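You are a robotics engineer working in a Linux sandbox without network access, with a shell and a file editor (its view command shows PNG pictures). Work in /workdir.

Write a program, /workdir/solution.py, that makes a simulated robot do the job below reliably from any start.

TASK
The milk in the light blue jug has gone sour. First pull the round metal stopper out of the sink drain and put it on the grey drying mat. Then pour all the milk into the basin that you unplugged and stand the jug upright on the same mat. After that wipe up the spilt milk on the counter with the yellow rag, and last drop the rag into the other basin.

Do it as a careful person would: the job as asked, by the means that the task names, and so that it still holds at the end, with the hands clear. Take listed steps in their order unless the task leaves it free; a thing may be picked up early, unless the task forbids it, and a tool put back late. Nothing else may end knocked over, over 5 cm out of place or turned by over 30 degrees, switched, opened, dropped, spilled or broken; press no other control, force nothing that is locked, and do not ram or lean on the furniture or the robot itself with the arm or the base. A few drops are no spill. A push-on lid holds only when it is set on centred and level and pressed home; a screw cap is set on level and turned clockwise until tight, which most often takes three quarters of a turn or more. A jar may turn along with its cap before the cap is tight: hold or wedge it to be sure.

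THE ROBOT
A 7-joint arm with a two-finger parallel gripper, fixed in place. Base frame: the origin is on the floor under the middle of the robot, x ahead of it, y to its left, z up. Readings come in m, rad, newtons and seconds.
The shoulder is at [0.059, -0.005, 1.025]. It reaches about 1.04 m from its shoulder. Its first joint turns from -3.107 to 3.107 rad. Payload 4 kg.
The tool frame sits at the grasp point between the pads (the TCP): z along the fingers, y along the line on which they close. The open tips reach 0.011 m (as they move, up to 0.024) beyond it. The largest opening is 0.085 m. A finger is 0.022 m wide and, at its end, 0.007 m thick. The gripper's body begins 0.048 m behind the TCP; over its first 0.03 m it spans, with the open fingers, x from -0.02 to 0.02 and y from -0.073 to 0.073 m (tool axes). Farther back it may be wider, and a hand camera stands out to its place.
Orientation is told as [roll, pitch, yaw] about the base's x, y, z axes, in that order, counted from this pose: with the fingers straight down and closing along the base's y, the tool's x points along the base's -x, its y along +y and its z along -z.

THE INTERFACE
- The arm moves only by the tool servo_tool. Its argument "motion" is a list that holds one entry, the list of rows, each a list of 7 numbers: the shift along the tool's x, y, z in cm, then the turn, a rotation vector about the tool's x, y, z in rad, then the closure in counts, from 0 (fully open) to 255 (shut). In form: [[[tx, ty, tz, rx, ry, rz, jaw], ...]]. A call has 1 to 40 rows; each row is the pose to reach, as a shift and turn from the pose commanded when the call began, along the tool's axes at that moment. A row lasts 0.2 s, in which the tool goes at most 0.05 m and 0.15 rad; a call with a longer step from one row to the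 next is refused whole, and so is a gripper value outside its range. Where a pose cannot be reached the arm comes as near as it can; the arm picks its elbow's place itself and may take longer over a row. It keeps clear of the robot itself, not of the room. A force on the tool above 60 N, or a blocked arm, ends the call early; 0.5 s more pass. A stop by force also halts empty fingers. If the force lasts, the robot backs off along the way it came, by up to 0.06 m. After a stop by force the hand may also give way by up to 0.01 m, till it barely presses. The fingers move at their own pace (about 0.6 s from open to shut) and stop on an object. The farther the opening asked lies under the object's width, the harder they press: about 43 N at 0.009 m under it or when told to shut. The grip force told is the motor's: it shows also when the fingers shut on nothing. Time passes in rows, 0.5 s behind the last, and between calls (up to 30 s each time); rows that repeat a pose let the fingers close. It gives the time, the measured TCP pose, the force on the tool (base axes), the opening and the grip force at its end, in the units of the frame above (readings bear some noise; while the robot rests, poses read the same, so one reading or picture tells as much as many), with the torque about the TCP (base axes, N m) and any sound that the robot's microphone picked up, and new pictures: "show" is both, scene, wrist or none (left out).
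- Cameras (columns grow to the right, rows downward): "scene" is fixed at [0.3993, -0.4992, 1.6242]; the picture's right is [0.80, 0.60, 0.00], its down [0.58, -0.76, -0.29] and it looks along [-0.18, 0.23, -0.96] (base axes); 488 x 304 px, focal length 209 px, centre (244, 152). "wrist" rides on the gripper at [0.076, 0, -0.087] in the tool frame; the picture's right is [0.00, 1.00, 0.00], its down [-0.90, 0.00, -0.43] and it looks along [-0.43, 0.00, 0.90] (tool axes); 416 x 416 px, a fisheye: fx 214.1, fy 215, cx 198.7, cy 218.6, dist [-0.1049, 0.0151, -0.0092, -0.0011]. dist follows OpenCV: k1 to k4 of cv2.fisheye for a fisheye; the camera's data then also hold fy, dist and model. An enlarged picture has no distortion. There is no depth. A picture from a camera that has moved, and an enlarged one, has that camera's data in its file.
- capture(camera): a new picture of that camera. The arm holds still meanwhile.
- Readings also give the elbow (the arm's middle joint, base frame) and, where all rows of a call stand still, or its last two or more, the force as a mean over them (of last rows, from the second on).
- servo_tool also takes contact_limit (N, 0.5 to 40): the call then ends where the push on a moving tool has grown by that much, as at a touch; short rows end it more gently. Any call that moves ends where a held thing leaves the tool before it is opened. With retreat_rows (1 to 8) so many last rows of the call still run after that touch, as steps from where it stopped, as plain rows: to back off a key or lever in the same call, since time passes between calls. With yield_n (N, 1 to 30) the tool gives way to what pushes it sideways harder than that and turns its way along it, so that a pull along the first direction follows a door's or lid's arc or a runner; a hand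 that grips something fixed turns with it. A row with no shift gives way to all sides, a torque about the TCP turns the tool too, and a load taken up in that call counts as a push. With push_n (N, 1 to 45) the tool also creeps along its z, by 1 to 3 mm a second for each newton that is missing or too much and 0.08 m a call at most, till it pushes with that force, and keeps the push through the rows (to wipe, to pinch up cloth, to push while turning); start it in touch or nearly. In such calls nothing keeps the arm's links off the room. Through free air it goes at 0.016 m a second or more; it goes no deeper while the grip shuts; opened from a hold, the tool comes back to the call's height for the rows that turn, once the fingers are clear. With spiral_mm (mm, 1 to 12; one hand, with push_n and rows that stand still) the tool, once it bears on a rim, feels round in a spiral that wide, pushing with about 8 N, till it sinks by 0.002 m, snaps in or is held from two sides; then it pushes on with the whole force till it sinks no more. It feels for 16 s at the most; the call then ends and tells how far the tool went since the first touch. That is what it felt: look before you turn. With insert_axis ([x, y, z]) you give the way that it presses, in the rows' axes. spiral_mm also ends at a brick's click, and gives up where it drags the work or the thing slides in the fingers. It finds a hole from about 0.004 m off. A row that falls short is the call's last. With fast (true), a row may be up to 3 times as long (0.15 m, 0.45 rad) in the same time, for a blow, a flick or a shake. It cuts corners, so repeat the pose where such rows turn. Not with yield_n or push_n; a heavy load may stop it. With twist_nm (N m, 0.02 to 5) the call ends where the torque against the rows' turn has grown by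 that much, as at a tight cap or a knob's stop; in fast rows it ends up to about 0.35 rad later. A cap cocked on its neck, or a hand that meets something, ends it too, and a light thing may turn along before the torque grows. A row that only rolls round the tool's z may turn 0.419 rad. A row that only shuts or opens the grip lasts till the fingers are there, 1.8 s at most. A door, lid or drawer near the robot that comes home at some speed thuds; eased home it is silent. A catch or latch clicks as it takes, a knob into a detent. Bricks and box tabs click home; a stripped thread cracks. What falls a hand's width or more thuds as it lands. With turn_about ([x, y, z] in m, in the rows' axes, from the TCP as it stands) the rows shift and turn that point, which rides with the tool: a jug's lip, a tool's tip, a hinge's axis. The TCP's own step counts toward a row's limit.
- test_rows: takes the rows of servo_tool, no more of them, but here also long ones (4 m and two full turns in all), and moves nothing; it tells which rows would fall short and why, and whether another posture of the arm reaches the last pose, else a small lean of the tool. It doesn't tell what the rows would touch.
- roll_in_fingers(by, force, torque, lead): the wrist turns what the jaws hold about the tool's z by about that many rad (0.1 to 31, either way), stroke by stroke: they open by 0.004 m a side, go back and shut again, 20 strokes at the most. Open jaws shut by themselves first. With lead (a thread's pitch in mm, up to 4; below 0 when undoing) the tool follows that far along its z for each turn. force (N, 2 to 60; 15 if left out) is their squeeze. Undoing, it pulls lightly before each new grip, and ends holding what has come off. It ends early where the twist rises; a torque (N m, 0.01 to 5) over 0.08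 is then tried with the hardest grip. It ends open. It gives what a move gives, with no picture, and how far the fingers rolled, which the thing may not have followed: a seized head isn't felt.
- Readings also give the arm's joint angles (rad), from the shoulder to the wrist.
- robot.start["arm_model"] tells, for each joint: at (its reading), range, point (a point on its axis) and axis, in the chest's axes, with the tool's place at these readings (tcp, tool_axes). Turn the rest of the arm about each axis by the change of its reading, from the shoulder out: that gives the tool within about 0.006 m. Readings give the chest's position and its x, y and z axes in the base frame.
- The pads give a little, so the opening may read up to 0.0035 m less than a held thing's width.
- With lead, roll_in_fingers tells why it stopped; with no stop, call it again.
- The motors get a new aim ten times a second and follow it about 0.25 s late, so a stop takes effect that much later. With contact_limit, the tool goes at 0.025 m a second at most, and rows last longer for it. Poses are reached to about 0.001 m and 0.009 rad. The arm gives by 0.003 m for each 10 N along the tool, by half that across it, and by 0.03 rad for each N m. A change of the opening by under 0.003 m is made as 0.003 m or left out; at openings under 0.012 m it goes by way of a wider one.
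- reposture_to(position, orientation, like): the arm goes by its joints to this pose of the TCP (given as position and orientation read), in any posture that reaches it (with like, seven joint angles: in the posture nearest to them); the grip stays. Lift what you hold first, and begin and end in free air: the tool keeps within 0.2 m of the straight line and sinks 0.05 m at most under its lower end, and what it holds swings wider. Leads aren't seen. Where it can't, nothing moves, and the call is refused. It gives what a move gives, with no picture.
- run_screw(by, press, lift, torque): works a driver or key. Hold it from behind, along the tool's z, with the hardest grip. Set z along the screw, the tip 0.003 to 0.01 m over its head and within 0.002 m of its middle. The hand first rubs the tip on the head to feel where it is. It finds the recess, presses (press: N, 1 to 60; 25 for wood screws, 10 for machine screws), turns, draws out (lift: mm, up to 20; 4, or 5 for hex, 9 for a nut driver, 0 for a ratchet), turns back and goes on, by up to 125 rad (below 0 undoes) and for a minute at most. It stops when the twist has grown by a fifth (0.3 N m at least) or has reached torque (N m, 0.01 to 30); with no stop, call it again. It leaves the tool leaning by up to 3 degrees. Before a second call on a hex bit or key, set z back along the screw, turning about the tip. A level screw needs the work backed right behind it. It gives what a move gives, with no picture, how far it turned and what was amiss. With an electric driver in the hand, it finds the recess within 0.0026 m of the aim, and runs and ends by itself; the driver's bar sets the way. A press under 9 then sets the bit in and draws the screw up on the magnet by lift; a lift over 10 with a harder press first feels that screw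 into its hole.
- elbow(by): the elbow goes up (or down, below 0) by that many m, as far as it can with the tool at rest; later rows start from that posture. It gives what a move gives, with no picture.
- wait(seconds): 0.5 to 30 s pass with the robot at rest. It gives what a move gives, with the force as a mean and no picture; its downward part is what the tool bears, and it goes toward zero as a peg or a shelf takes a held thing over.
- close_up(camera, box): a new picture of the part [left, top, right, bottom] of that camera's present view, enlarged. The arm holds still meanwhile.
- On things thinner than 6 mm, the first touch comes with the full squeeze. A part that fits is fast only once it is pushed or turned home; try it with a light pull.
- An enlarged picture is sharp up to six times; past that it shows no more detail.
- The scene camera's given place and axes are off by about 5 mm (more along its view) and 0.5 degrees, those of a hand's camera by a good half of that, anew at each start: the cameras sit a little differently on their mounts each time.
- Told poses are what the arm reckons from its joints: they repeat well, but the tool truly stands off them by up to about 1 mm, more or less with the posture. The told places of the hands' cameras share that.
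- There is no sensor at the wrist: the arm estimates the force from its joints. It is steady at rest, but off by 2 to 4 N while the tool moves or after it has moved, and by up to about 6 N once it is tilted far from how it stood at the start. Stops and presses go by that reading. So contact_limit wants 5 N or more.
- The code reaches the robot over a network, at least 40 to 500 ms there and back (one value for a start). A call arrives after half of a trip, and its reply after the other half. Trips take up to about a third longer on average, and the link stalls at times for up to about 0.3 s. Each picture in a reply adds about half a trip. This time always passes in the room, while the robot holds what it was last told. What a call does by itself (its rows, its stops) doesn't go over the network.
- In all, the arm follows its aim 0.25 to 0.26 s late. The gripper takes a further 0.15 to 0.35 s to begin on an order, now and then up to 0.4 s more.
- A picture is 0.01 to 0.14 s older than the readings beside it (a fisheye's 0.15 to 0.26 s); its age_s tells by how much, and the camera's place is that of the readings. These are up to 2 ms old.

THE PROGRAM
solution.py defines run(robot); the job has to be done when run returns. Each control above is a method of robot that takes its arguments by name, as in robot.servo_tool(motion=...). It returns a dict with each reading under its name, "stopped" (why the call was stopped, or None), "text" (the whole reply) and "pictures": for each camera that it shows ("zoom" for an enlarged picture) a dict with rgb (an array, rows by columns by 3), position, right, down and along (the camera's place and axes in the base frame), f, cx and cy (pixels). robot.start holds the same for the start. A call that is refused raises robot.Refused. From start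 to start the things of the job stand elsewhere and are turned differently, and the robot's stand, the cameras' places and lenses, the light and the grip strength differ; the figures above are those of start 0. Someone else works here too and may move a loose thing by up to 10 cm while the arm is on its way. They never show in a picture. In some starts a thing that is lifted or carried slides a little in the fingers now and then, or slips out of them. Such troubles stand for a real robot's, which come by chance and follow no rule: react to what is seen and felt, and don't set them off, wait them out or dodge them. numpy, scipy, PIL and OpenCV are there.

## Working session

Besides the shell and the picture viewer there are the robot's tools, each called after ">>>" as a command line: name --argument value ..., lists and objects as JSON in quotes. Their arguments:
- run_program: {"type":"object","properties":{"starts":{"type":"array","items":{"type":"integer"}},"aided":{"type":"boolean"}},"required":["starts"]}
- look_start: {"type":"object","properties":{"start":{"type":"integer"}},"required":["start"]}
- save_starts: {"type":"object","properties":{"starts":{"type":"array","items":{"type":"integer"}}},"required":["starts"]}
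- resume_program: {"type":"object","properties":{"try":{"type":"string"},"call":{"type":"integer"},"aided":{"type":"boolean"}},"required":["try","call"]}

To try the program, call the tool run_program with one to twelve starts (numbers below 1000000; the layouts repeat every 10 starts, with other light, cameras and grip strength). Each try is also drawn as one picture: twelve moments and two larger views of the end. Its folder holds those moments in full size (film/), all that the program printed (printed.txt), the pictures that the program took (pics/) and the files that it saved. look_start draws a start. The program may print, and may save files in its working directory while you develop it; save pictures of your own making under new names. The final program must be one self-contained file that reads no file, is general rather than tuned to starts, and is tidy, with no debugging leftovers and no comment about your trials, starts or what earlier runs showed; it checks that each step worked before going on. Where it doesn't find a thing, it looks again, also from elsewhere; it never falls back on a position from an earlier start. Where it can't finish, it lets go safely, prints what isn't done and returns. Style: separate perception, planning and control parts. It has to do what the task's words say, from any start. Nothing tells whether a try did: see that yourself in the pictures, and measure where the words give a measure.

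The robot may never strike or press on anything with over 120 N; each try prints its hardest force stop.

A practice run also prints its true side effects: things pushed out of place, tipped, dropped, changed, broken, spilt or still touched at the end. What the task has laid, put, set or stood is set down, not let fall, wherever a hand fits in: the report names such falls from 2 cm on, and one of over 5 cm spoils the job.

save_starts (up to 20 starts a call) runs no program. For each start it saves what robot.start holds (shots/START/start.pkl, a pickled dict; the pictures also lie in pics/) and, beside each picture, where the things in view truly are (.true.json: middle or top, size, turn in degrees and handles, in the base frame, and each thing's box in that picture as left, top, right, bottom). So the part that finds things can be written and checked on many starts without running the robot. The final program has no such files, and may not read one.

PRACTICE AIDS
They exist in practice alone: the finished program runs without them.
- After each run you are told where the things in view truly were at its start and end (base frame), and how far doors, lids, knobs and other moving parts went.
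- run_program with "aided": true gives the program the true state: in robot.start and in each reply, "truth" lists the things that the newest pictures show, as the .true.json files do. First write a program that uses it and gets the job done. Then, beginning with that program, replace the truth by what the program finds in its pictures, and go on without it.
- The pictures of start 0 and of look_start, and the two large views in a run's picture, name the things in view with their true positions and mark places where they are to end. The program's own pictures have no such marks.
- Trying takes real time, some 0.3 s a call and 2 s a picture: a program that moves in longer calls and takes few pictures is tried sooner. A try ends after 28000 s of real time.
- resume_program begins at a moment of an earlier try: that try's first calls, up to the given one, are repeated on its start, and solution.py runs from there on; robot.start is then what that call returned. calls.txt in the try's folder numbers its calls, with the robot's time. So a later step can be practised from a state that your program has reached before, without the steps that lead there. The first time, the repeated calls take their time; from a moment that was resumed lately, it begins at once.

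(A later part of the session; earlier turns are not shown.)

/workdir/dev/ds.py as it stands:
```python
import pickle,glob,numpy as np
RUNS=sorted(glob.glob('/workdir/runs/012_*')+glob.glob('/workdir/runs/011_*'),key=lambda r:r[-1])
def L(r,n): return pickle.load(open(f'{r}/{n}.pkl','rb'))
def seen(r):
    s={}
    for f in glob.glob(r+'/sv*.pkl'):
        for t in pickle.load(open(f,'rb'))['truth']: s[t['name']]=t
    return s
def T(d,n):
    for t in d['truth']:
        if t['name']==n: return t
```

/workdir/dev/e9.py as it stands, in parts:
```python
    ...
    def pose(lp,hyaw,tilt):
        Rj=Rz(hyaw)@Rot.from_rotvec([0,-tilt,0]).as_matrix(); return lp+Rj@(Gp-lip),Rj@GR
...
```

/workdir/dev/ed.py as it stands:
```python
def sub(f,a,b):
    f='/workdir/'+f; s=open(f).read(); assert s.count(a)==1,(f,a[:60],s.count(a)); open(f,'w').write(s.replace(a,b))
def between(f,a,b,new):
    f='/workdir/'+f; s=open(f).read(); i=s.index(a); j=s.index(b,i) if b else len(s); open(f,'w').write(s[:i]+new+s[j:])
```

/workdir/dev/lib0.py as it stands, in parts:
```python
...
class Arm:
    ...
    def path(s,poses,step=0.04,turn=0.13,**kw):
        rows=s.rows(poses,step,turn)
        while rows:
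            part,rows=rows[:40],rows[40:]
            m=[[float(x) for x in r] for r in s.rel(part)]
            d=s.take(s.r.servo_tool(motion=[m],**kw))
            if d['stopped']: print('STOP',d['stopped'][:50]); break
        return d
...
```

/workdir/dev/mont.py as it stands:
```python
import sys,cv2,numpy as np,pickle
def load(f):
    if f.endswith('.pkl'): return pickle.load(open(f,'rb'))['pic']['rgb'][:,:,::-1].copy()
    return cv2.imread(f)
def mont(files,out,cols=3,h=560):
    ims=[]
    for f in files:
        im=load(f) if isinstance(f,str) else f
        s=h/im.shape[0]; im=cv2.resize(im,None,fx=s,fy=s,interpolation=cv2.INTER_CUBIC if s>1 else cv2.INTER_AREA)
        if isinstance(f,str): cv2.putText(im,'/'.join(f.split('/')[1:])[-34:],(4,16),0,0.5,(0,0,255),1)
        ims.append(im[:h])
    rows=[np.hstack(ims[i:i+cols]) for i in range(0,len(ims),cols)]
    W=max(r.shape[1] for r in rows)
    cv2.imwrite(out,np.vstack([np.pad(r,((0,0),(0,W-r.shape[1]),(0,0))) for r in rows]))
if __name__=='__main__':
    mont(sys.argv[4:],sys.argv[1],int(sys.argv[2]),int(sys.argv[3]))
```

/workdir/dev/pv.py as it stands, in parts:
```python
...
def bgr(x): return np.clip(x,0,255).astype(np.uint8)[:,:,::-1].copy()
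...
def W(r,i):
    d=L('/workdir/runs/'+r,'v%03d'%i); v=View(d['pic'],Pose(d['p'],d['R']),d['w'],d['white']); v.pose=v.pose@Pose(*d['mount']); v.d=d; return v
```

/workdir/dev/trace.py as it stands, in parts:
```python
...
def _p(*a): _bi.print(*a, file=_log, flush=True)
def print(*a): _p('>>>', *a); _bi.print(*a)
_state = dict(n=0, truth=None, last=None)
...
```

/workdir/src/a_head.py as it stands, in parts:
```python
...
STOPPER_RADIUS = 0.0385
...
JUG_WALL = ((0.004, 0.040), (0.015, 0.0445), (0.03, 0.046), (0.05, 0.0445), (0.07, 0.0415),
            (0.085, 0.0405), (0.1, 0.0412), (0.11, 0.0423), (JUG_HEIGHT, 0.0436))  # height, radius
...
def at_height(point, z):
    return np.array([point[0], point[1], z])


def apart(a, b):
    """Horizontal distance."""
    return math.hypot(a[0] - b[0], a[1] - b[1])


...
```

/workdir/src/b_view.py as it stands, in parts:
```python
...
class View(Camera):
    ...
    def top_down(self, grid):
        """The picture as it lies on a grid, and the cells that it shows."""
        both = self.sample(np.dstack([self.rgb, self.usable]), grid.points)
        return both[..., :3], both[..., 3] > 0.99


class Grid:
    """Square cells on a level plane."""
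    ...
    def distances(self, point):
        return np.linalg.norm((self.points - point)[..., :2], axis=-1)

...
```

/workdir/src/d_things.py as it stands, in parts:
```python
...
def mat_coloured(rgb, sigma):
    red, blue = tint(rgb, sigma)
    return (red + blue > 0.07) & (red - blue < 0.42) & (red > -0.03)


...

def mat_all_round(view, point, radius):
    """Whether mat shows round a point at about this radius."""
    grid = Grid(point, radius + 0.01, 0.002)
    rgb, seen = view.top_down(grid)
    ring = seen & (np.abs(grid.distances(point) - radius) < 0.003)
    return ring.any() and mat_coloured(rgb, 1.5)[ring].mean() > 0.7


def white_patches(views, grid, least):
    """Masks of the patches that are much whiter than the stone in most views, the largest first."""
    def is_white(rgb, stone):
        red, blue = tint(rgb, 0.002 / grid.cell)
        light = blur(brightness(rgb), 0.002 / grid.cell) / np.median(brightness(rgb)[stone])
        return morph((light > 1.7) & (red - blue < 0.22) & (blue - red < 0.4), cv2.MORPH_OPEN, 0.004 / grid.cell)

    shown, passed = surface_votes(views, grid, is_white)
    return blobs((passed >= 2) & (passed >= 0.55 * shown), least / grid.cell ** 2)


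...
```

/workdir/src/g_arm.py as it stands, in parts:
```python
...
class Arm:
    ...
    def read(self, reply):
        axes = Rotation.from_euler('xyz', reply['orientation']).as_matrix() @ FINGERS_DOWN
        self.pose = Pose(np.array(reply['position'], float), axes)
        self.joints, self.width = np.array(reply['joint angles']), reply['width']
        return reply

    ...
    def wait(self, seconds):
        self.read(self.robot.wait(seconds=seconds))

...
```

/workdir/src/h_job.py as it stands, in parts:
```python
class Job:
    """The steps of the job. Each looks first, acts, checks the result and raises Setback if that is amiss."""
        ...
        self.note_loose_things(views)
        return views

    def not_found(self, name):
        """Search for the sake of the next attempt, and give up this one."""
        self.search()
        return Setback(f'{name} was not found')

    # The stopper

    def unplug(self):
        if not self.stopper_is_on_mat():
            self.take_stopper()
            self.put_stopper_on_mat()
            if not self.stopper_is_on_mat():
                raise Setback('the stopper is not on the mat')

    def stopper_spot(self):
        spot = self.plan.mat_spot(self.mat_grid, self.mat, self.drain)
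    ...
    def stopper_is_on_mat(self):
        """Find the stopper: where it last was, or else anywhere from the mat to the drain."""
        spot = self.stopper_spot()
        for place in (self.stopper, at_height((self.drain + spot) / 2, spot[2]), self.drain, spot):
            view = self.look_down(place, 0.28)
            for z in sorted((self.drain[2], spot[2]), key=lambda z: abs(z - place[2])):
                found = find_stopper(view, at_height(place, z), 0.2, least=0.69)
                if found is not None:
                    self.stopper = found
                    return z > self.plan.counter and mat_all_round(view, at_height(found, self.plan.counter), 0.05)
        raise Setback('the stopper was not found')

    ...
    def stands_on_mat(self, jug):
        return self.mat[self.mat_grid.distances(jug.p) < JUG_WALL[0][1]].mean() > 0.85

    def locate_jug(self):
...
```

```bash
cd /workdir; ls runs/019_start43 | head -60; grep -n "left the tool" -B3 -A3 runs/019_start43/calls.txt | cut -c1-400; for r in 017_start30 017_start37; do echo == $r; grep -n "left the tool" -B8 -A10 runs/$r/log.txt | cut -c1-220 | head -60; done
```

```text
calls.txt
film
film.png
log.txt
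pics
printed.txt
solution.py
v001.pkl
v002.pkl
v003.pkl
v004.pkl
v005.pkl
v006.pkl
v007.pkl
v008.pkl
v009.pkl
v010.pkl
v011.pkl
v012.pkl
v013.pkl
v014.pkl
v015.pkl
v016.pkl
v017.pkl
v018.pkl
v019.pkl
v020.pkl
v021.pkl
v022.pkl
v023.pkl
v024.pkl
v025.pkl
v026.pkl
v027.pkl
v028.pkl
v029.pkl
v030.pkl
v031.pkl
v032.pkl
v033.pkl
v034.pkl
v035.pkl
v036.pkl
v037.pkl
v038.pkl
v039.pkl
v040.pkl
v041.pkl
v042.pkl
v043.pkl
v044.pkl
== 017_start30
40-    mv  [0.3761, -0.4914, 0.8607] F [0.2, -0.1, -0.1] w 0.0483 q [-0.82, 0.65, 0.28, 1.66, -0.34, 0.56, 0.29] 
41-   look 11
42-  find_stopper [ 0.3785 -0.496   0.7467]
43-    mv  [0.3763, -0.4935, 0.7995] F [0.3, -0.1, -0.2] w 0.0481 q [-0.87, 0.75, 0.22, 1.7, -0.38, 0.42, 0.33] 
44-    mv {'contact_limit': 8} [0.3769, -0.4926, 0.7699] F [1.1, 0.1, 1.3] w 0.0483 q [-0.87, 0.81, 0.2, 1.7, -0.39, 0.36, 0.34] 
45-    grip 255  [0.377, -0.4926, 0.7699] F [0.7, 0.1, 1.7] w 0.0213 g 28.9 
46-    mv  [0.3763, -0.4923, 0.7997] F [0.1, -0.3, -0.2] w 0.0213 q [-0.86, 0.75, 0.23, 1.69, -0.38, 0.43, 0.32] 
47-# put_stopper_on_mat t 88.0
48:    mv  [0.5286, -0.0865, 1.0037] F [0.1, -0.8, 0.3] w 0.0 q [-0.02, 0.24, 0.13, 1.78, 0.08, 0.83, -0.35] stopped in row 18: the held thing left the tool; the commanded pose is
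49:>>> Setback: stopped in row 18: the held thing left the tool; the commanded pose is now the measured one
50-# get_clear t 92.2
51-    grip 110  [0.5284, -0.0864, 1.0034] F [0.3, -0.8, 0.3] w 0.0489 g 0.1 
52-    mv  [0.5122, -0.0782, 1.1104] F [-0.9, -0.1, -1.2] w 0.0489 q [0.0, 0.13, 0.12, 1.56, 0.09, 1.15, -0.34] 
53-# stopper_is_on_mat t 95.4
54-    mv  [0.2804, -0.345, 1.22] F [0.0, 0.1, 0.0] w 0.0489 q [-0.64, 0.19, 0.5, 1.11, -0.11, 1.77, 0.1] 
55-    mv  [0.3198, -0.4052, 0.9742] F [0.2, 1.0, 0.4] w 0.0489 q [-0.65, 0.28, 0.44, 1.86, -0.21, 0.71, 0.2] 
56-   look 12
57-  find_stopper [ 0.3955 -0.504   0.7467]
58-  stopper False [ 0.3955 -0.504   0.7467] true [0.507, -0.15, 0.935]
59-# take_stopper t 102.6
== 017_start37
39-    mv  [0.6099, -0.0806, 0.8635] F [-1.0, 0.3, 0.9] w 0.0484 q [-0.24, 0.6, -0.13, 1.74, 0.16, 0.5, -0.13] 
40-   look 11
41-  find_stopper [ 0.6193 -0.0831  0.7501]
42-    mv  [0.6161, -0.0823, 0.8039] F [-0.7, -0.2, -0.5] w 0.0484 q [-0.22, 0.71, -0.1, 1.77, 0.18, 0.36, -0.15] 
43-    mv {'contact_limit': 8} [0.6149, -0.0828, 0.7732] F [-0.9, -1.6, -0.1] w 0.0481 q [-0.2, 0.77, -0.08, 1.79, 0.18, 0.27, -0.16] 
44-    grip 255  [0.6147, -0.0829, 0.7733] F [-0.9, -1.1, 0.4] w 0.0216 g 34.5 
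45-    mv  [0.6147, -0.083, 0.8034] F [-1.4, -0.3, -1.9] w 0.0216 q [-0.22, 0.71, -0.1, 1.78, 0.17, 0.35, -0.15] 
46-# put_stopper_on_mat t 87.1
47:    mv  [0.4366, 0.3301, 1.0162] F [-1.3, -0.1, -0.7] w 0.0 q [0.51, 0.33, -0.4, 1.64, 0.35, 0.96, -0.7] stopped in row 18: the held thing left the tool; the commanded pose is
48:>>> Setback: stopped in row 18: the held thing left the tool; the commanded pose is now the measured one
49-# get_clear t 91.3
50-    grip 110  [0.4366, 0.33, 1.0161] F [-1.1, -0.2, -0.7] w 0.0484 g 0.1 
51-    mv  [0.4186, 0.3244, 1.1105] F [-0.4, -0.5, -0.4] w 0.0484 q [0.5, 0.23, -0.43, 1.46, 0.28, 1.22, -0.63] 
52-# stopper_is_on_mat t 94.2
53-    mv  [0.4655, -0.06, 1.219] F [-0.6, -0.3, 0.0] w 0.0484 q [-0.21, 0.19, -0.08, 1.1, 0.01, 1.76, -0.01] 
54-    mv  [0.5186, -0.069, 0.9775] F [0.3, -0.9, 0.2] w 0.0484 q [-0.21, 0.26, -0.07, 1.82, 0.04, 0.79, -0.03] 
55-   look 12
56-  find_stopper None
57-  find_stopper None
58-  find_stopper None
```

```bash
cd /workdir/dev; cat t18.py; for p in 017 018 019; do python t18.py $p 2>&1 | head -30; done; cat ed.py; cat t15.py; cat pv.py
```

```text
import glob,pickle,sys,numpy as np
for run in sorted(glob.glob('/workdir/runs/'+sys.argv[1]+'*')):
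    last={}; out=[]
    for f in sorted(glob.glob(run+'/v*.pkl')):
        d=pickle.load(open(f,'rb'))
        for t in d['truth'] or []:
            c=np.array(t['centre']); n=t['name']
            if n in last and np.linalg.norm(c-last[n][0])>0.025: out.append('%s %s->%s(%s) %.2f'%(n.split()[-1],last[n][1],f[-7:-4],d['stage'][-1][:8],np.linalg.norm(c-last[n][0])))
            last[n]=(c,f[-7:-4])
    print(run[-2:],'; '.join(out[:6]))
30 stopper 011->012(stopper_) 0.41
31 stopper 011->012(stopper_) 0.41; jug 018->019(pour) 0.56; jug 020->021(put_jug_) 0.36; jug 021->022(locate_j) 0.06; rag 037->038(wipe_up) 0.72; rag 041->042(wipe_up) 0.24
32 stopper 012->013(stopper_) 0.52; jug 019->020(pour) 0.58; jug 021->022(put_jug_) 0.43; jug 022->023(locate_j) 0.06; rag 038->039(wipe_up) 0.70; rag 043->044(wipe_up) 0.25
33 stopper 013->014(stopper_) 0.48; jug 020->021(pour) 0.65; jug 022->023(put_jug_) 0.41; jug 023->024(locate_j) 0.05; rag 039->040(wipe_up) 0.70; rag 045->046(rag_is_i) 0.86
34 stopper 011->012(stopper_) 0.40; jug 018->019(pour) 0.59; jug 020->021(put_jug_) 0.36; lid 021->021(put_jug_) 0.12; jug 021->022(locate_j) 0.05; rag 037->038(wipe_up) 0.71
35 stopper 011->012(stopper_) 0.39; jug 018->019(pour) 0.59; jug 020->021(put_jug_) 0.38; lid 021->021(put_jug_) 0.12; jug 021->022(locate_j) 0.06; rag 037->038(wipe_up) 0.72
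36 stopper 011->012(stopper_) 0.41; jug 026->027(pour) 0.56; jug 028->029(put_jug_) 0.34; jug 029->030(locate_j) 0.06; rag 045->046(wipe_up) 0.72; rag 055->056(rag_is_i) 0.88
37 stopper 011->012(stopper_) 0.41; stopper 015->016(stopper_) 0.10; jug 020->021(pour) 0.65; jug 022->023(put_jug_) 0.42; jug 023->024(locate_j) 0.05; rag 039->040(wipe_up) 0.71
38 stopper 011->012(stopper_) 0.46; jug 014->015(locate_j) 0.03; jug 020->021(pour) 0.58; jug 022->023(put_jug_) 0.41; jug 023->024(locate_j) 0.06; rag 039->040(wipe_up) 0.72
39 stopper 011->012(stopper_) 0.46; jug 021->022(pour) 0.61; jug 023->024(put_jug_) 0.40; lid 024->024(put_jug_) 0.12; jug 024->025(locate_j) 0.05; rag 040->041(wipe_up) 0.72
30 stopper 011->012(stopper_) 0.47; jug 020->021(pour) 0.63; jug 022->023(put_jug_) 0.39; jug 023->024(locate_j) 0.05; rag 039->040(wipe_up) 0.71; rag 043->044(wipe_up) 0.07
31 stopper 011->012(stopper_) 0.41; jug 018->019(pour) 0.56; jug 020->021(put_jug_) 0.35; jug 021->022(locate_j) 0.06; rag 037->038(wipe_up) 0.72; rag 041->042(wipe_up) 0.07
35 stopper 011->012(stopper_) 0.39; jug 018->019(pour) 0.59; jug 020->021(put_jug_) 0.39; lid 021->021(put_jug_) 0.12; jug 021->022(locate_j) 0.06; rag 037->038(wipe_up) 0.72
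36 stopper 011->012(stopper_) 0.41; jug 020->021(pour) 0.57; jug 022->023(put_jug_) 0.34; jug 023->024(locate_j) 0.06; rag 039->040(wipe_up) 0.72; rag 043->044(wipe_up) 0.07
37 stopper 011->012(stopper_) 0.50; jug 016->017(pour) 0.65; jug 018->019(put_jug_) 0.41; jug 019->020(locate_j) 0.06; rag 035->036(wipe_up) 0.71; rag 039->040(wipe_up) 0.07
38 stopper 011->012(stopper_) 0.46; jug 020->021(pour) 0.58; jug 022->023(put_jug_) 0.40; jug 023->024(locate_j) 0.06; rag 039->040(wipe_up) 0.73; rag 043->044(wipe_up) 0.07
39 stopper 011->012(stopper_) 0.46; jug 020->021(pour) 0.60; jug 022->023(put_jug_) 0.41; lid 023->023(put_jug_) 0.12; jug 023->024(locate_j) 0.05; rag 039->040(wipe_up) 0.72
40 stopper 011->012(stopper_) 0.48; jug 020->021(pour) 0.62; jug 022->023(put_jug_) 0.39; jug 023->024(locate_j) 0.05; rag 039->040(wipe_up) 0.71; rag 043->044(wipe_up) 0.08
41 stopper 011->012(stopper_) 0.41; jug 018->019(pour) 0.56; jug 020->021(put_jug_) 0.36; jug 021->022(locate_j) 0.05; rag 037->038(wipe_up) 0.72; rag 041->042(wipe_up) 0.07
42 stopper 011->012(stopper_) 0.52; jug 018->019(pour) 0.58; jug 020->021(put_jug_) 0.44; jug 021->022(locate_j) 0.05; rag 037->038(wipe_up) 0.70; rag 041->042(wipe_up) 0.07
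43 stopper 011->012(stopper_) 0.45; jug 018->019(pour) 0.65; jug 020->021(put_jug_) 0.41; jug 021->022(locate_j) 0.05; rag 037->038(wipe_up) 0.70; rag 041->042(wipe_up) 0.07
44 stopper 011->012(stopper_) 0.40; jug 018->019(pour) 0.59; jug 020->021(put_jug_) 0.36; lid 021->021(put_jug_) 0.12; jug 021->022(locate_j) 0.06; rag 037->038(wipe_up) 0.71
45 stopper 011->012(stopper_) 0.39; jug 018->019(pour) 0.60; jug 020->021(put_jug_) 0.38; lid 021->021(put_jug_) 0.12; jug 021->022(locate_j) 0.06; rag 037->038(wipe_up) 0.72
46 stopper 011->012(stopper_) 0.41; jug 020->021(pour) 0.56; jug 022->023(put_jug_) 0.34; jug 023->024(locate_j) 0.05; rag 039->040(wipe_up) 0.72; rag 043->044(wipe_up) 0.08
47 stopper 011->012(stopper_) 0.50; jug 016->017(pour) 0.65; jug 018->019(put_jug_) 0.42; jug 019->020(locate_j) 0.06; rag 035->036(wipe_up) 0.71; rag 039->040(wipe_up) 0.08
48 stopper 011->012(stopper_) 0.46; jug 020->021(pour) 0.58; jug 022->023(put_jug_) 0.40; jug 023->024(locate_j) 0.06; rag 039->040(wipe_up) 0.72; rag 043->044(wipe_up) 0.07
49 stopper 011->012(stopper_) 0.46; jug 020->021(pour) 0.60; jug 022->023(put_jug_) 0.40; jug 023->024(locate_j) 0.06; rag 039->040(wipe_up) 0.72; rag 043->044(wipe_up) 0.08
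def sub(f,a,b):
    f='/workdir/'+f; s=open(f).read(); assert s.count(a)==1,(f,a[:60],s.count(a)); open(f,'w').write(s.replace(a,b))
def between(f,a,b,new):
    f='/workdir/'+f; s=open(f).read(); i=s.index(a); j=s.index(b,i) if b else len(s); open(f,'w').write(s[:i]+new+s[j:])
from pv import *
import sys
ims=[]
for a in sys.argv[2:]:
    run,i=a.split(':'); v=W(run,int(i)); im=bgr(v.raw); cv2.putText(im,a[4:],(4,16),0,0.5,(0,255,255),1); ims.append(im)
mont(ims,'/workdir/v/a.png',int(sys.argv[1]),416)
import sys,importlib,types,glob,time,pickle
sys.path.insert(0,'/workdir/dev')
from ds import *
from mont import mont
src=''.join(open(f).read() for f in sorted(glob.glob('/workdir/src/[a-z]_*.py')))
exec(compile(src,'sol','exec'),globals())
np.set_printoptions(precision=3,suppress=True,linewidth=200)
def V(r,n,w=0.085,white=(1,1,1)):
    d=L(r,n); return View(d['pic'],Pose(d['p'],d['R']),w,white)
def SV(r): return [V(r,f'sv{a}') for a in (-60,-20,20,60,90)]
def bgr(x): return np.clip(x,0,255).astype(np.uint8)[:,:,::-1].copy()
def outline(im,mask,c=(0,0,255)):
    cs,_=cv2.findContours(mask.astype(np.uint8),cv2.RETR_LIST,cv2.CHAIN_APPROX_NONE); cv2.drawContours(im,cs,-1,c,1); return im
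def jt(d):
    J=T(d,'milk jug')
    if J is None: return None
    y=radians(J['yaw']); p=np.array(J['centre'])-0.011*heading(y); p[2]=J['foot_top_z'][0]; return upright(p,y)
def white_of(r):
    s=seen(r); st=np.array(s['sink stopper']['centre']); v=V(r,'st0'); a=np.linspace(0,6.28,60)
    c=np.median(v.sample(v.raw,(st+0.08*np.c_[np.cos(a),np.sin(a),0*a])[None])[0],0); return c/c[1]
def draw_jug(v,pose,im=None):
    im=bgr(v.rgb*1.3) if im is None else im
    for u in jug_outline(v,pose)[0][::2]: im[int(round(u[1])),int(round(u[0]))]=(0,0,255)
    return im
def W(r,i):
    d=L('/workdir/runs/'+r,'v%03d'%i); v=View(d['pic'],Pose(d['p'],d['R']),d['w'],d['white']); v.pose=v.pose@Pose(*d['mount']); v.d=d; return v
```

```bash
cd /workdir; sed -n 80,200p runs/019_start43/log.txt | cut -c1-170
```

```text
   look 16
  jugfit [0.3036 0.5676 0.9169] yaw -84.0 tilt 0.0 q 0.91 err [-1.5  1.9  1.9] yaw 0.0 truetilt 0
    mv  [0.2547, 0.4813, 1.0102] F [1.5, -2.8, 3.0] w 0.0249 q [1.65, 0.54, -0.11, 1.83, 1.25, 1.23, -2.3] 
   look 17
  jugfit [0.3047 0.568  0.9153] yaw -84.8 tilt 0.0 q 0.87 err [-1.7  3.   0.3] yaw -0.8 truetilt 0
    mv  [0.2535, 0.4817, 1.0112] F [-0.3, -1.1, 2.2] w 0.0249 q [1.66, 0.55, -0.11, 1.8, 1.23, 1.25, -2.29] 
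    mv {'contact_limit': 8} [0.3065, 0.4907, 0.981] F [-0.3, -1.2, 2.3] w 0.0249 q [1.56, 0.6, -0.07, 1.82, 1.31, 1.13, -2.32] 
    mv  [0.3044, 0.4942, 0.9815] F [0.0, -3.3, 1.3] w 0.0243 q [1.57, 0.61, -0.07, 1.81, 1.32, 1.14, -2.33] 
    grip 255  [0.3043, 0.4955, 0.9819] F [1.3, 3.1, 2.7] w 0.0108 g 25.6 
    mv  [0.3044, 0.495, 0.9958] F [2.2, -0.6, -5.4] w 0.0108 q [1.56, 0.58, -0.08, 1.79, 1.3, 1.15, -2.28] 
   look 18
  jugfit [0.3062 0.5695 0.9263] yaw -84.7 tilt 1.4 q 0.98 err [-2.1  4.4  2.3] yaw 0.3 truetilt 2
# pour t 150.6
    mv  [0.5962, -0.0076, 1.0377] F [1.8, -0.3, -3.8] w 0.0108 q [0.73, 0.61, 0.35, 1.6, 0.93, 1.21, -2.08] 
   look 19
  jugfit [0.6706 0.0124 0.9639] yaw -163.0 tilt 2.0 q 0.73 err [-5.5 -0.6  0.9] yaw -0.0 truetilt 3
    mv  [0.7203, 0.0343, 1.0724] F [0.7, -0.5, -0.6] w 0.0108 q [0.7, 1.06, 0.35, 1.25, 1.41, 1.49, -0.28] 
    mv  [0.5946, -0.0073, 1.0379] F [3.5, 0.0, 0.0] w 0.0108 q [0.73, 0.61, 0.36, 1.59, 0.92, 1.22, -2.07] 
   look 20
  jugfit [0.6701 0.0127 0.9646] yaw -163.2 tilt 2.3 q 0.73 err [-6.3 -1.7  1.6] yaw -0.2 truetilt 2
# put_jug_on_mat t 185.2
    mv  [0.6865, 0.3553, 1.0398] F [0.5, -2.2, -0.9] w 0.0108 q [0.86, 0.58, 0.18, 1.62, 1.52, 0.46, -1.95] 
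   look 21
  jugfit [0.6912 0.43   0.9653] yaw -90.5 tilt 3.6 q 0.89 err [-3.  -0.1  5.3] yaw 0.5 truetilt 6
    mv  [0.6855, 0.3562, 1.0024] F [2.3, 1.2, -1.2] w 0.0108 q [0.87, 0.64, 0.21, 1.66, 1.67, 0.44, -2.14] 
    mv {'contact_limit': 6} [0.6859, 0.3559, 0.9957] F [2.9, -2.0, -1.2] w 0.0108 q [0.87, 0.65, 0.21, 1.67, 1.74, 0.44, -2.23] stopped in row 4: the force on the tool ch
    mv {'contact_limit': 8} [0.6865, 0.3542, 0.9935] F [2.0, -1.8, 1.7] w 0.0108 q [0.87, 0.65, 0.21, 1.67, 1.75, 0.46, -2.24] stopped in row 3: the force on the tool cha
    grip 180  [0.6854, 0.356, 0.993] F [0.6, -1.5, 0.7] w 0.0249 g 0.0 
    mv  [0.6866, 0.351, 0.9847] F [-0.3, 2.6, 4.3] w 0.0252 q [0.86, 0.66, 0.2, 1.68, 1.79, 0.45, -2.26] 
    mv  [0.6353, 0.3471, 1.0955] F [0.9, -1.5, 0.9] w 0.0249 q [0.89, 0.42, 0.12, 1.67, 1.34, 0.57, -1.73] 
# locate_jug t 202.1
    mv  [0.6137, 0.3757, 1.1071] F [1.5, 0.7, 1.3] w 0.0249 q [0.29, 0.64, -0.68, 0.97, 0.5, 1.21, -0.27] 
   look 22
  jugfit [0.6913 0.4299 0.9203] yaw -90.0 tilt 0.0 q 0.87 err [-1.9  2.3  1.3] yaw 0.0 truetilt 0
  full False
# locate_spill t 205.9
    mv  [0.0609, 0.4107, 1.2218] F [1.2, 3.1, 0.3] w 0.0249 q [0.92, 0.33, -1.05, 1.05, 0.33, 1.82, -0.26] 
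    mv  [0.0598, 0.4296, 1.2201] F [1.3, 3.1, 0.3] w 0.0249 q [0.89, 0.33, -1.08, 1.08, 0.35, 1.74, -0.27] 
   look 23
    mv  [0.2062, 0.4043, 1.2197] F [-1.6, 2.2, -1.0] w 0.0249 q [0.59, 0.29, -0.96, 1.09, 0.29, 1.71, -0.23] 
   look 24
    mv  [0.3369, 0.3295, 1.2192] F [-0.7, -0.1, -1.1] w 0.0249 q [0.29, 0.28, -0.87, 1.08, 0.25, 1.71, -0.2] 
   look 25
    mv  [0.4317, 0.2146, 1.2196] F [0.9, 1.5, -0.9] w 0.0249 q [0.02, 0.25, -0.73, 1.08, 0.2, 1.71, -0.15] 
   look 26
    mv  [0.4829, 0.0746, 1.2202] F [-1.8, 2.1, 0.2] w 0.0249 q [-0.27, 0.23, -0.62, 1.09, 0.16, 1.7, -0.13] 
   look 27
    mv  [0.4842, -0.0748, 1.2194] F [-0.1, 4.2, 0.5] w 0.0249 q [-0.5, 0.22, -0.45, 1.09, 0.12, 1.69, -0.09] 
   look 28
    mv  [0.4318, -0.2156, 1.22] F [0.5, 2.2, 1.4] w 0.0249 q [-0.73, 0.2, -0.28, 1.1, 0.06, 1.69, -0.04] 
   look 29
    mv  [0.3361, -0.3294, 1.2195] F [0.0, 2.3, 1.9] w 0.0249 q [-1.01, 0.2, -0.17, 1.1, 0.03, 1.69, -0.03] 
   look 30
    mv  [0.2061, -0.4036, 1.2203] F [1.7, 1.8, 0.8] w 0.0249 q [-1.22, 0.19, 0.01, 1.1, -0.0, 1.7, 0.0] 
   look 31
    mv  [0.0591, -0.4299, 1.219] F [-0.1, 3.2, 1.1] w 0.0249 q [-1.44, 0.18, 0.2, 1.11, -0.05, 1.69, 0.04] 
   look 32
# note_loose_things t 240.2
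  find_rag (array([ 0.6384, -0.1748,  0.9037]), 134) true [0.624, -0.176, 0.915]
  jugs [array([0.6479, 0.3999, 0.9137]), array([0.6719, 0.3439, 0.9137]), array([0.6959, 0.4479, 0.9137])] rag [ 0.6384 -0.1748  0.9037]
  find_spill (array([0.186, 0.523, 0.914]), 70.3)
    mv  [0.2046, 0.3829, 1.2181] F [0.5, 0.6, 1.9] w 0.0249 q [0.59, 0.3, -0.96, 1.07, 0.28, 1.8, -0.23] 
    REPOSTURE [ 0.59  0.3  -0.96  1.07  0.28  1.8  -0.23] -> [ 0.8   0.23 -0.57  1.08  0.14  1.77 -0.11]
    mv  [0.2237, 0.4289, 1.0888] F [1.3, 0.5, -0.8] w 0.0249 q [0.76, 0.22, -0.56, 1.54, 0.15, 1.17, -0.13] 
   look 33
    mv  [0.1096, 0.4554, 1.0881] F [0.3, 2.5, -0.3] w 0.0249 q [0.93, 0.23, -0.67, 1.55, 0.18, 1.17, -0.16] 
   look 34
  find_spill (array([0.187, 0.522, 0.914]), 71.2)
# take_rag t 259.7
    mv  [0.4363, -0.1625, 1.2193] F [0.8, 2.2, 0.0] w 0.0852 q [-0.3, 0.18, 0.15, 1.1, -0.03, 1.76, 0.03] 
    mv  [0.5202, -0.1988, 1.0654] F [1.0, 0.2, 1.8] w 0.0852 q [-0.3, 0.19, 0.13, 1.66, -0.04, 0.9, 0.04] 
   look 35
    mv  [0.5536, -0.0888, 1.0654] F [-1.9, 0.6, 0.2] w 0.0852 q [-0.15, 0.19, 0.03, 1.66, -0.01, 0.9, 0.01] 
   look 36
  find_rag (array([ 0.63  , -0.1742,  0.9137]), 126) true [0.624, -0.176, 0.915]
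    mv  [0.6306, -0.1742, 1.0335] F [-0.1, 1.0, 2.7] w 0.0852 q [-0.18, 0.74, 0.31, 0.82, -0.21, 1.61, -1.16] 
   look 37
    mv  [0.6301, -0.1736, 0.9737] F [-0.2, 3.1, 0.0] w 0.0852 q [-0.16, 0.75, 0.31, 1.0, -0.21, 1.42, -1.15] 
    mv {'contact_limit': 8} [0.6307, -0.1741, 0.9432] F [1.5, 1.2, 3.3] w 0.0852 q [-0.16, 0.77, 0.3, 1.06, -0.22, 1.34, -1.14] stopped in row 9: the force on the tool ch
    grip 255 {'rows': 8, 'push_n': 8} [0.6305, -0.1748, 0.956] F [1.2, 2.8, 7.8] w 0.0111 g 24.5 
    mv  [0.6297, -0.1745, 0.9809] F [0.6, 3.1, -0.7] w 0.0108 q [-0.17, 0.75, 0.31, 0.97, -0.21, 1.45, -1.14] 
    mv  [0.6296, -0.1741, 1.0337] F [1.2, 1.4, 0.7] w 0.0108 q [-0.18, 0.74, 0.31, 0.82, -0.21, 1.61, -1.16] 
# wipe_up t 288.4
    mv  [0.3306, 0.4265, 1.132] F [0.7, 1.6, 1.1] w 0.0081 q [0.6, 0.19, -0.5, 1.48, 0.14, 1.09, -0.11] 
    mv  [0.3281, 0.4262, 1.1338] F [0.4, 2.5, 0.2] w 0.0081 q [0.6, 0.19, -0.5, 1.47, 0.13, 1.09, -0.1] 
   look 38
    mv  [0.1874, 0.5215, 0.968] F [-0.8, 2.1, 1.2] w 0.0081 q [0.97, 0.49, -0.54, 1.58, 0.36, 0.9, -0.3] 
    mv {'contact_limit': 6} [0.1859, 0.5229, 0.949] F [-1.6, 1.1, 2.6] w 0.0081 q [0.99, 0.51, -0.52, 1.62, 0.38, 0.83, -0.32] stopped in row 7: the force on the tool cha
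    mv {'push_n': 5} [0.1395, 0.5742, 0.9497] F [1.5, -0.7, 2.7] w 0.0081 q [1.16, 0.6, -0.48, 1.45, 0.39, 0.92, -0.4] 
    mv  [0.3286, 0.4261, 1.132] F [-1.0, 2.7, -0.2] w 0.0081 q [0.64, 0.19, -0.44, 1.47, 0.11, 1.09, -0.08] 
   look 39
    mv  [0.2377, 0.5622, 0.9686] F [-1.1, 2.2, -0.5] w 0.0081 q [0.98, 0.59, -0.47, 1.4, 0.32, 0.95, -0.17] 
    mv {'contact_limit': 6} [0.237, 0.5627, 0.9522] F [-0.7, 1.6, 2.5] w 0.0081 q [0.98, 0.61, -0.46, 1.43, 0.33, 0.9, -0.18] stopped in row 6: the force on the tool chan
    mv {'push_n': 5} [0.2145, 0.4673, 0.9486] F [-4.2, 3.4, 8.1] w 0.0081 q [0.88, 0.41, -0.49, 1.77, 0.26, 0.76, -0.14] 
    mv  [0.3311, 0.4247, 1.1306] F [-1.5, 3.0, -0.1] w 0.0081 q [0.66, 0.19, -0.42, 1.47, 0.1, 1.09, -0.08] 
   look 40
  darkening 0.326
    mv  [0.1393, 0.5749, 0.9689] F [-0.1, 3.7, 1.9] w 0.0081 q [1.16, 0.57, -0.48, 1.43, 0.38, 0.95, -0.39] 
    mv {'contact_limit': 6} [0.1388, 0.5762, 0.9511] F [-0.8, 2.3, 3.9] w 0.0081 q [1.17, 0.59, -0.47, 1.47, 0.39, 0.9, -0.41] stopped in row 7: the force on the tool cha
    mv {'push_n': 5} [0.2288, 0.4747, 0.9478] F [2.1, 6.5, 8.1] w 0.0081 q [0.85, 0.44, -0.51, 1.74, 0.29, 0.77, -0.15] 
    mv  [0.327, 0.4279, 1.1281] F [-0.8, 3.1, 0.5] w 0.0081 q [0.65, 0.2, -0.46, 1.47, 0.14, 1.1, -0.1] 
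   look 41
  darkening 0.014
    mv  [0.329, 0.4251, 1.0539] F [0.3, 2.3, -0.2] w 0.0081 q [0.64, 0.22, -0.45, 1.69, 0.16, 0.84, -0.13] 
   look 42
  milk_left []
# drop_rag t 354.2
    mv  [0.6219, -0.2957, 1.1315] F [-0.3, 2.7, 2.0] w 0.0075 q [-0.38, 0.47, 0.2, 1.06, -0.13, 1.19, 0.08] 
    mv  [0.6236, -0.295, 1.0896] F [-0.8, 0.7, 1.5] w 0.0075 q [-0.54, 0.6, 0.05, 0.93, -0.2, 1.35, 0.6] 
    mv  [0.6234, -0.295, 0.8685] F [-1.3, -0.1, -1.0] w 0.0075 q [-0.56, 0.75, 0.0, 1.39, -0.24, 0.75, 0.72] 
    grip 110  [0.623, -0.2946, 0.8681] F [-0.7, 1.0, -0.8] w 0.0489 g 0.0 
    mv  [0.6226, -0.2947, 1.0683] F [-0.3, 0.7, -0.2] w 0.0489 q [-0.55, 0.6, 0.04, 1.0, -0.19, 1.28, 0.61] 
# rag_is_in_basin t 369.1
    mv  [0.4826, -0.2842, 0.9596] F [3.9, 3.5, 1.2] w 0.0489 q [-0.45, 0.31, 0.18, 1.89, -0.12, 0.52, 0.11] 
   look 43
    mv  [0.5342, -0.1851, 0.9596] F [1.4, -0.4, -0.1] w 0.0489 q [-0.3, 0.3, 0.11, 1.89, -0.08, 0.52, 0.08] 
   look 44
  find_rag (array([ 0.6348, -0.3052,  0.7437]), 108) true [0.635, -0.304, 0.761]
  rag True [ 0.6348 -0.3052  0.7437]
>>> All steps are done.
    mv  [0.4425, -0.1492, 1.2202] F [2.1, 2.3, -0.6] w 0.0489 q [-0.27, 0.19, 0.15, 1.09, -0.04, 1.77, 0.03] 
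```

```bash
cd /workdir/dev; cat > t20.py <<'E'
from pv import *
import os
for run in sorted(glob.glob('/workdir/runs/01[789]_*')):
    r=os.path.basename(run); out=[]
    for f in sorted(glob.glob(run+'/v*.pkl')):
        d=pickle.load(open(f,'rb'))
        if d['stage'][-1]!='stopper_is_on_mat': continue
        t=[x for x in d['truth'] or [] if x['name']=='sink stopper']
        if not t or t[0]['centre'][2]<0.9: continue
        v=W(r,int(f[-7:-4])); p=at_height(t[0]['centre'],0.915)
        res=[]
        for radius in (0.05,0.055):
            grid=Grid(p,radius+0.01,0.002); rgb,seen_=v.top_down(grid); ring=seen_&(np.abs(grid.distances(p)-radius)<0.003)
            res.append('%.2f(%d)'%(mat_coloured(rgb,1.5)[ring].mean(),ring.sum()))
        out.append(' '.join(res))
    print(r,out)
E
python t20.py 2>&1 | grep -v Warn
```

```text
017_start30 ['0.00(51) 0.00(87)', '0.00(4) 0.00(45)', '0.00(112) 0.00(129)', '0.00(115) 0.00(137)']
017_start31 ['0.73(476) 0.89(506)']
017_start32 ['0.94(476) 1.00(508)']
017_start33 ['0.99(476) 1.00(506)']
017_start34 ['1.00(476) 1.00(507)']
017_start35 ['0.97(476) 1.00(506)']
017_start36 ['1.00(476) 1.00(511)']
017_start37 ['0.00(75) 0.00(98)', '0.00(82) 0.00(105)', '0.27(476) 0.37(506)', '1.00(476) 1.00(508)']
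017_start38 ['0.98(476) 1.00(506)']
017_start39 ['0.81(476) 0.81(508)']
018_start30 ['1.00(476) 1.00(511)']
018_start31 ['0.76(476) 0.96(506)']
018_start35 ['0.97(476) 1.00(507)']
018_start36 ['1.00(476) 1.00(511)']
018_start37 ['1.00(476) 1.00(508)']
018_start38 ['0.94(476) 1.00(506)']
018_start39 ['0.77(476) 0.80(508)']
019_start40 ['1.00(476) 1.00(510)']
019_start41 ['0.98(476) 1.00(506)']
019_start42 ['0.89(476) 1.00(508)']
019_start43 ['0.67(476) 0.70(504)']
019_start44 ['0.97(476) 1.00(507)']
019_start45 ['0.99(476) 1.00(506)']
019_start46 ['1.00(476) 1.00(511)']
019_start47 ['1.00(476) 1.00(508)']
019_start48 ['0.96(476) 1.00(506)']
019_start49 ['0.99(476) 0.99(508)']
```

```bash
cd /workdir/dev; cat > t21.py <<'E'
from pv import *
import os
ims=[]
for r in ['017_start31','018_start39','019_start42','019_start43','017_start37']:
    run='/workdir/runs/'+r
    for f in sorted(glob.glob(run+'/v*.pkl')):
        d=pickle.load(open(f,'rb'))
        if d['stage'][-1]!='stopper_is_on_mat': continue
        t=[x for x in d['truth'] or [] if x['name']=='sink stopper']
        if not t or t[0]['centre'][2]<0.9: continue
        v=W(r,int(f[-7:-4])); p=at_height(t[0]['centre'],0.915)
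        grid=Grid(p,0.1,0.001); rgb,seen_=v.top_down(grid)
        if seen_[100,100]==0 or seen_.mean()<0.6: continue
        im=bgr(rgb*1.5); m=mat_coloured(rgb,3)
        im2=im.copy(); im2[~m]=(0,0,255); cv2.circle(im2,(100,100),50,(0,255,0),1)
        ims.append(np.vstack([im,im2]))
cv2.imwrite('/workdir/v/a.png',np.hstack(ims))
E
python t21.py 2>&1 | grep -v Warn
```

```text
(no output)
```

View /workdir/v/a.png

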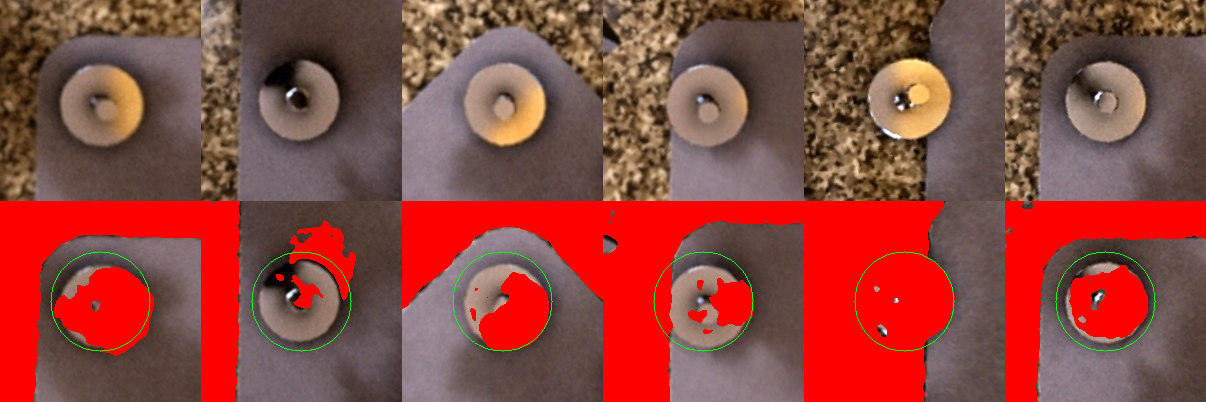

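```bash
cd /workdir/dev; cat > e1.py <<'E'
from ed import *
between('src/d_things.py','def mat_all_round','def white_patches','''def shows_mat_round(view, point):
    """Whether a view shows mostly mat round the stopper at a point."""
    grid = Grid(point, STOPPER_RADIUS + 0.025, 0.002)
    rgb, seen = view.top_down(grid)
    ring = seen & (np.abs(grid.distances(point) - STOPPER_RADIUS - 0.016) < 0.003)
    return ring.any() and mat_coloured(rgb, 1.5)[ring].mean() > 0.5


''')
sub('src/h_job.py','''                    return z > self.plan.counter and mat_all_round(view, at_height(found, self.plan.counter), 0.05)
''','''                    return (z > self.plan.counter and self.share_on_mat(found, STOPPER_RADIUS + 0.006) > 0.99
                            and shows_mat_round(view, at_height(found, self.plan.counter)))
''')
sub('src/h_job.py','''        return self.mat[self.mat_grid.distances(jug.p) < JUG_WALL[0][1]].mean() > 0.85
''','''        return self.share_on_mat(jug.p, JUG_WALL[0][1]) > 0.85
''')
sub('src/h_job.py','''    # The stopper

''','''    def share_on_mat(self, point, radius):
        return self.mat[self.mat_grid.distances(point) < radius].mean()

    # The stopper

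''')
E
python e1.py
cat > faults.py <<'E'


# ---- development faults ----
_FAULTS = FAULT_TABLE
def _fault(name):
    f = _state.get('faults', [])
    if name in f:
        f.remove(name); _p('!!! FAULT', name); return True
    return False
def _drop(arm, jaw=0):
    keep = arm.jaw
    arm.read(arm.robot.servo_tool(motion=[[[0, 0, 0, 0, 0, 0, jaw]] * 4]))
    arm.wait(1.0)
    arm.read(arm.robot.servo_tool(motion=[[[0, 0, 0, 0, 0, 0, keep]]]))
    _p('   dropped at', arm.pose.p, 'width', arm.width)
_init = Job.__init__
def _in(self, robot):
    _init(self, robot)
    t = [t for t in robot.start.get('truth', []) if t['name'] == 'sink stopper']
    import os
    n = int(open('/workdir/dev/fault_counter').read()) if False else None
    key = min(_FAULTS, key=lambda k: apart(k, self.plan.shoulder) + abs(k[2] - self.plan.shoulder[2]))
    _state['faults'] = list(_FAULTS[key]); _p('faults', _state['faults'])
Job.__init__ = _in
E
grep -h "mount" /workdir/runs/019_*/log.txt | cut -c1-220; ls /workdir/shots | head -50; python - <<'E'
import pickle,glob
for s in range(10):
    d=pickle.load(open(f'/workdir/shots/{s}/start.pkl','rb')); print(s,d['position'],d['chest position'],d['joint angles'])
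E
```

```text
  mount [-0.0027  0.0005 -0.0008] [ 0.002  -0.0002 -0.0056] counter 0.9169 white [1.0542 1.     0.9084] drains [ 0.3813 -0.4908  0.7482] [ 0.1031 -0.7749  0.7391] inward -44.4 spot [ 0.5321 -0.0842  0.9369]
  mount [ 0.004  -0.0003 -0.0023] [0.0029 0.0006 0.0006] counter 0.9147 white [0.9712 1.     0.9407] drains [0.6189 0.1187 0.7389] [ 0.6185 -0.2754  0.741 ] inward -0.1 spot [0.4801 0.4561 0.9347]
  mount [ 0.     -0.     -0.0024] [ 0.0065  0.0024 -0.0041] counter 0.9161 white [1.0713 1.     0.8595] drains [ 0.4537 -0.4912  0.7412] [ 0.174  -0.7734  0.7391] inward -44.7 spot [ 0.6402 -0.0519  0.9361]
  mount [ 0.0004 -0.0005 -0.0059] [ 0.0047 -0.0051 -0.0027] counter 0.9137 white [1.0631 1.     0.8927] drains [0.7212 0.0237 0.7391] [ 0.724  -0.374   0.7365] inward 0.4 spot [0.5399 0.4279 0.9337]
  mount [-0.0003  0.0002  0.0009] [ 0.0004 -0.0071 -0.0046] counter 0.9164 white [1.0357 1.     0.8807] drains [ 0.4546 -0.4236  0.7413] [ 0.1755 -0.7058  0.7415] inward -44.7 spot [ 0.628  -0.1242  0.9364]
  mount [0.     0.0051 0.0045] [ 0.0026  0.0016 -0.004 ] counter 0.9152 white [1.116  1.     0.8775] drains [0.6154 0.221  0.7522] [ 0.6196 -0.1744  0.7407] inward 0.6 spot [0.536  0.5519 0.9352]
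  mount [0.0022 0.0015 0.0032] [ 0.0005 -0.0042 -0.0011] counter 0.9141 white [1.0539 1.     0.873 ] drains [ 0.3799 -0.4242  0.7395] [ 0.1001 -0.7049  0.7373] inward -44.9 spot [ 0.5321 -0.0959  0.9341]
  mount [ 0.0006  0.0019 -0.0001] [ 0.0045 -0.0007 -0.0034] counter 0.9157 white [1.0727 1.     0.8909] drains [ 0.6166 -0.0754  0.7444] [ 0.6149 -0.4721  0.7461] inward -0.2 spot [0.436  0.344  0.9357]
  mount [0.0017 0.0004 0.0008] [ 0.0025  0.0001 -0.0001] counter 0.9156 white [1.1063 1.     0.84  ] drains [0.6171 0.1203 0.7409] [ 0.6182 -0.2737  0.7437] inward 0.2 spot [0.4361 0.5001 0.9356]
  mount [-0.002  -0.0008 -0.0008] [ 0.0022  0.0012 -0.003 ] counter 0.9133 white [1.0406 1.     0.9086] drains [ 0.5707 -0.1289  0.7381] [ 0.5728 -0.5255  0.7384] inward 0.3 spot [0.452  0.2719 0.9333]
0
1
10
11
12
13
14
15
16
17
18
19
2
3
4
5
6
7
8
9
0 [0.3183, -0.2004, 1.2086] [-0.0, -0.0001, 1.0247] [-0.208, 0.042, 0.492, 1.299, -0.021, 1.806, -2.447]
1 [0.3299, 0.1814, 1.165] [0.0001, 0.0, 1.0249] [0.354, 0.037, -0.244, 1.443, 0.009, 1.663, 2.545]
2 [0.2568, -0.274, 1.1968] [0.0001, -0.0, 1.025] [-0.618, 0.063, 0.37, 1.314, -0.023, 1.768, -2.155]
3 [0.4007, -0.1646, 1.1655] [-0.0001, 0.0001, 1.0249] [-0.024, 0.159, 0.536, 1.319, -0.082, 1.684, -2.595]
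4 [0.2273, -0.2998, 1.2119] [-0.0002, 0.0, 1.025] [-0.75, 0.087, 0.365, 1.239, -0.031, 1.82, -2.037]
5 [0.3623, 0.1003, 1.2051] [0.0, -0.0, 1.0247] [2.087, -0.253, 1.407, 1.349, 0.26, 1.826, 2.522]
6 [0.373, -0.0532, 1.1655] [0.0001, 0.0, 1.0248] [-2.241, -0.574, -1.145, 1.445, -0.553, 1.902, -2.175]
7 [0.3763, -0.0144, 1.2161] [0.0001, 0.0001, 1.0245] [1.866, -0.408, 1.272, 1.311, 0.417, 1.927, 2.676]
8 [0.1174, 0.3573, 1.1653] [0.0001, -0.0, 1.0245] [1.408, 0.117, 0.002, 1.353, 0.0, 1.672, 1.735]
9 [0.3647, -0.0919, 1.1907] [-0.0001, -0.0001, 1.0248] [0.005, 0.012, 0.311, 1.382, -0.003, 1.747, -2.836]
```

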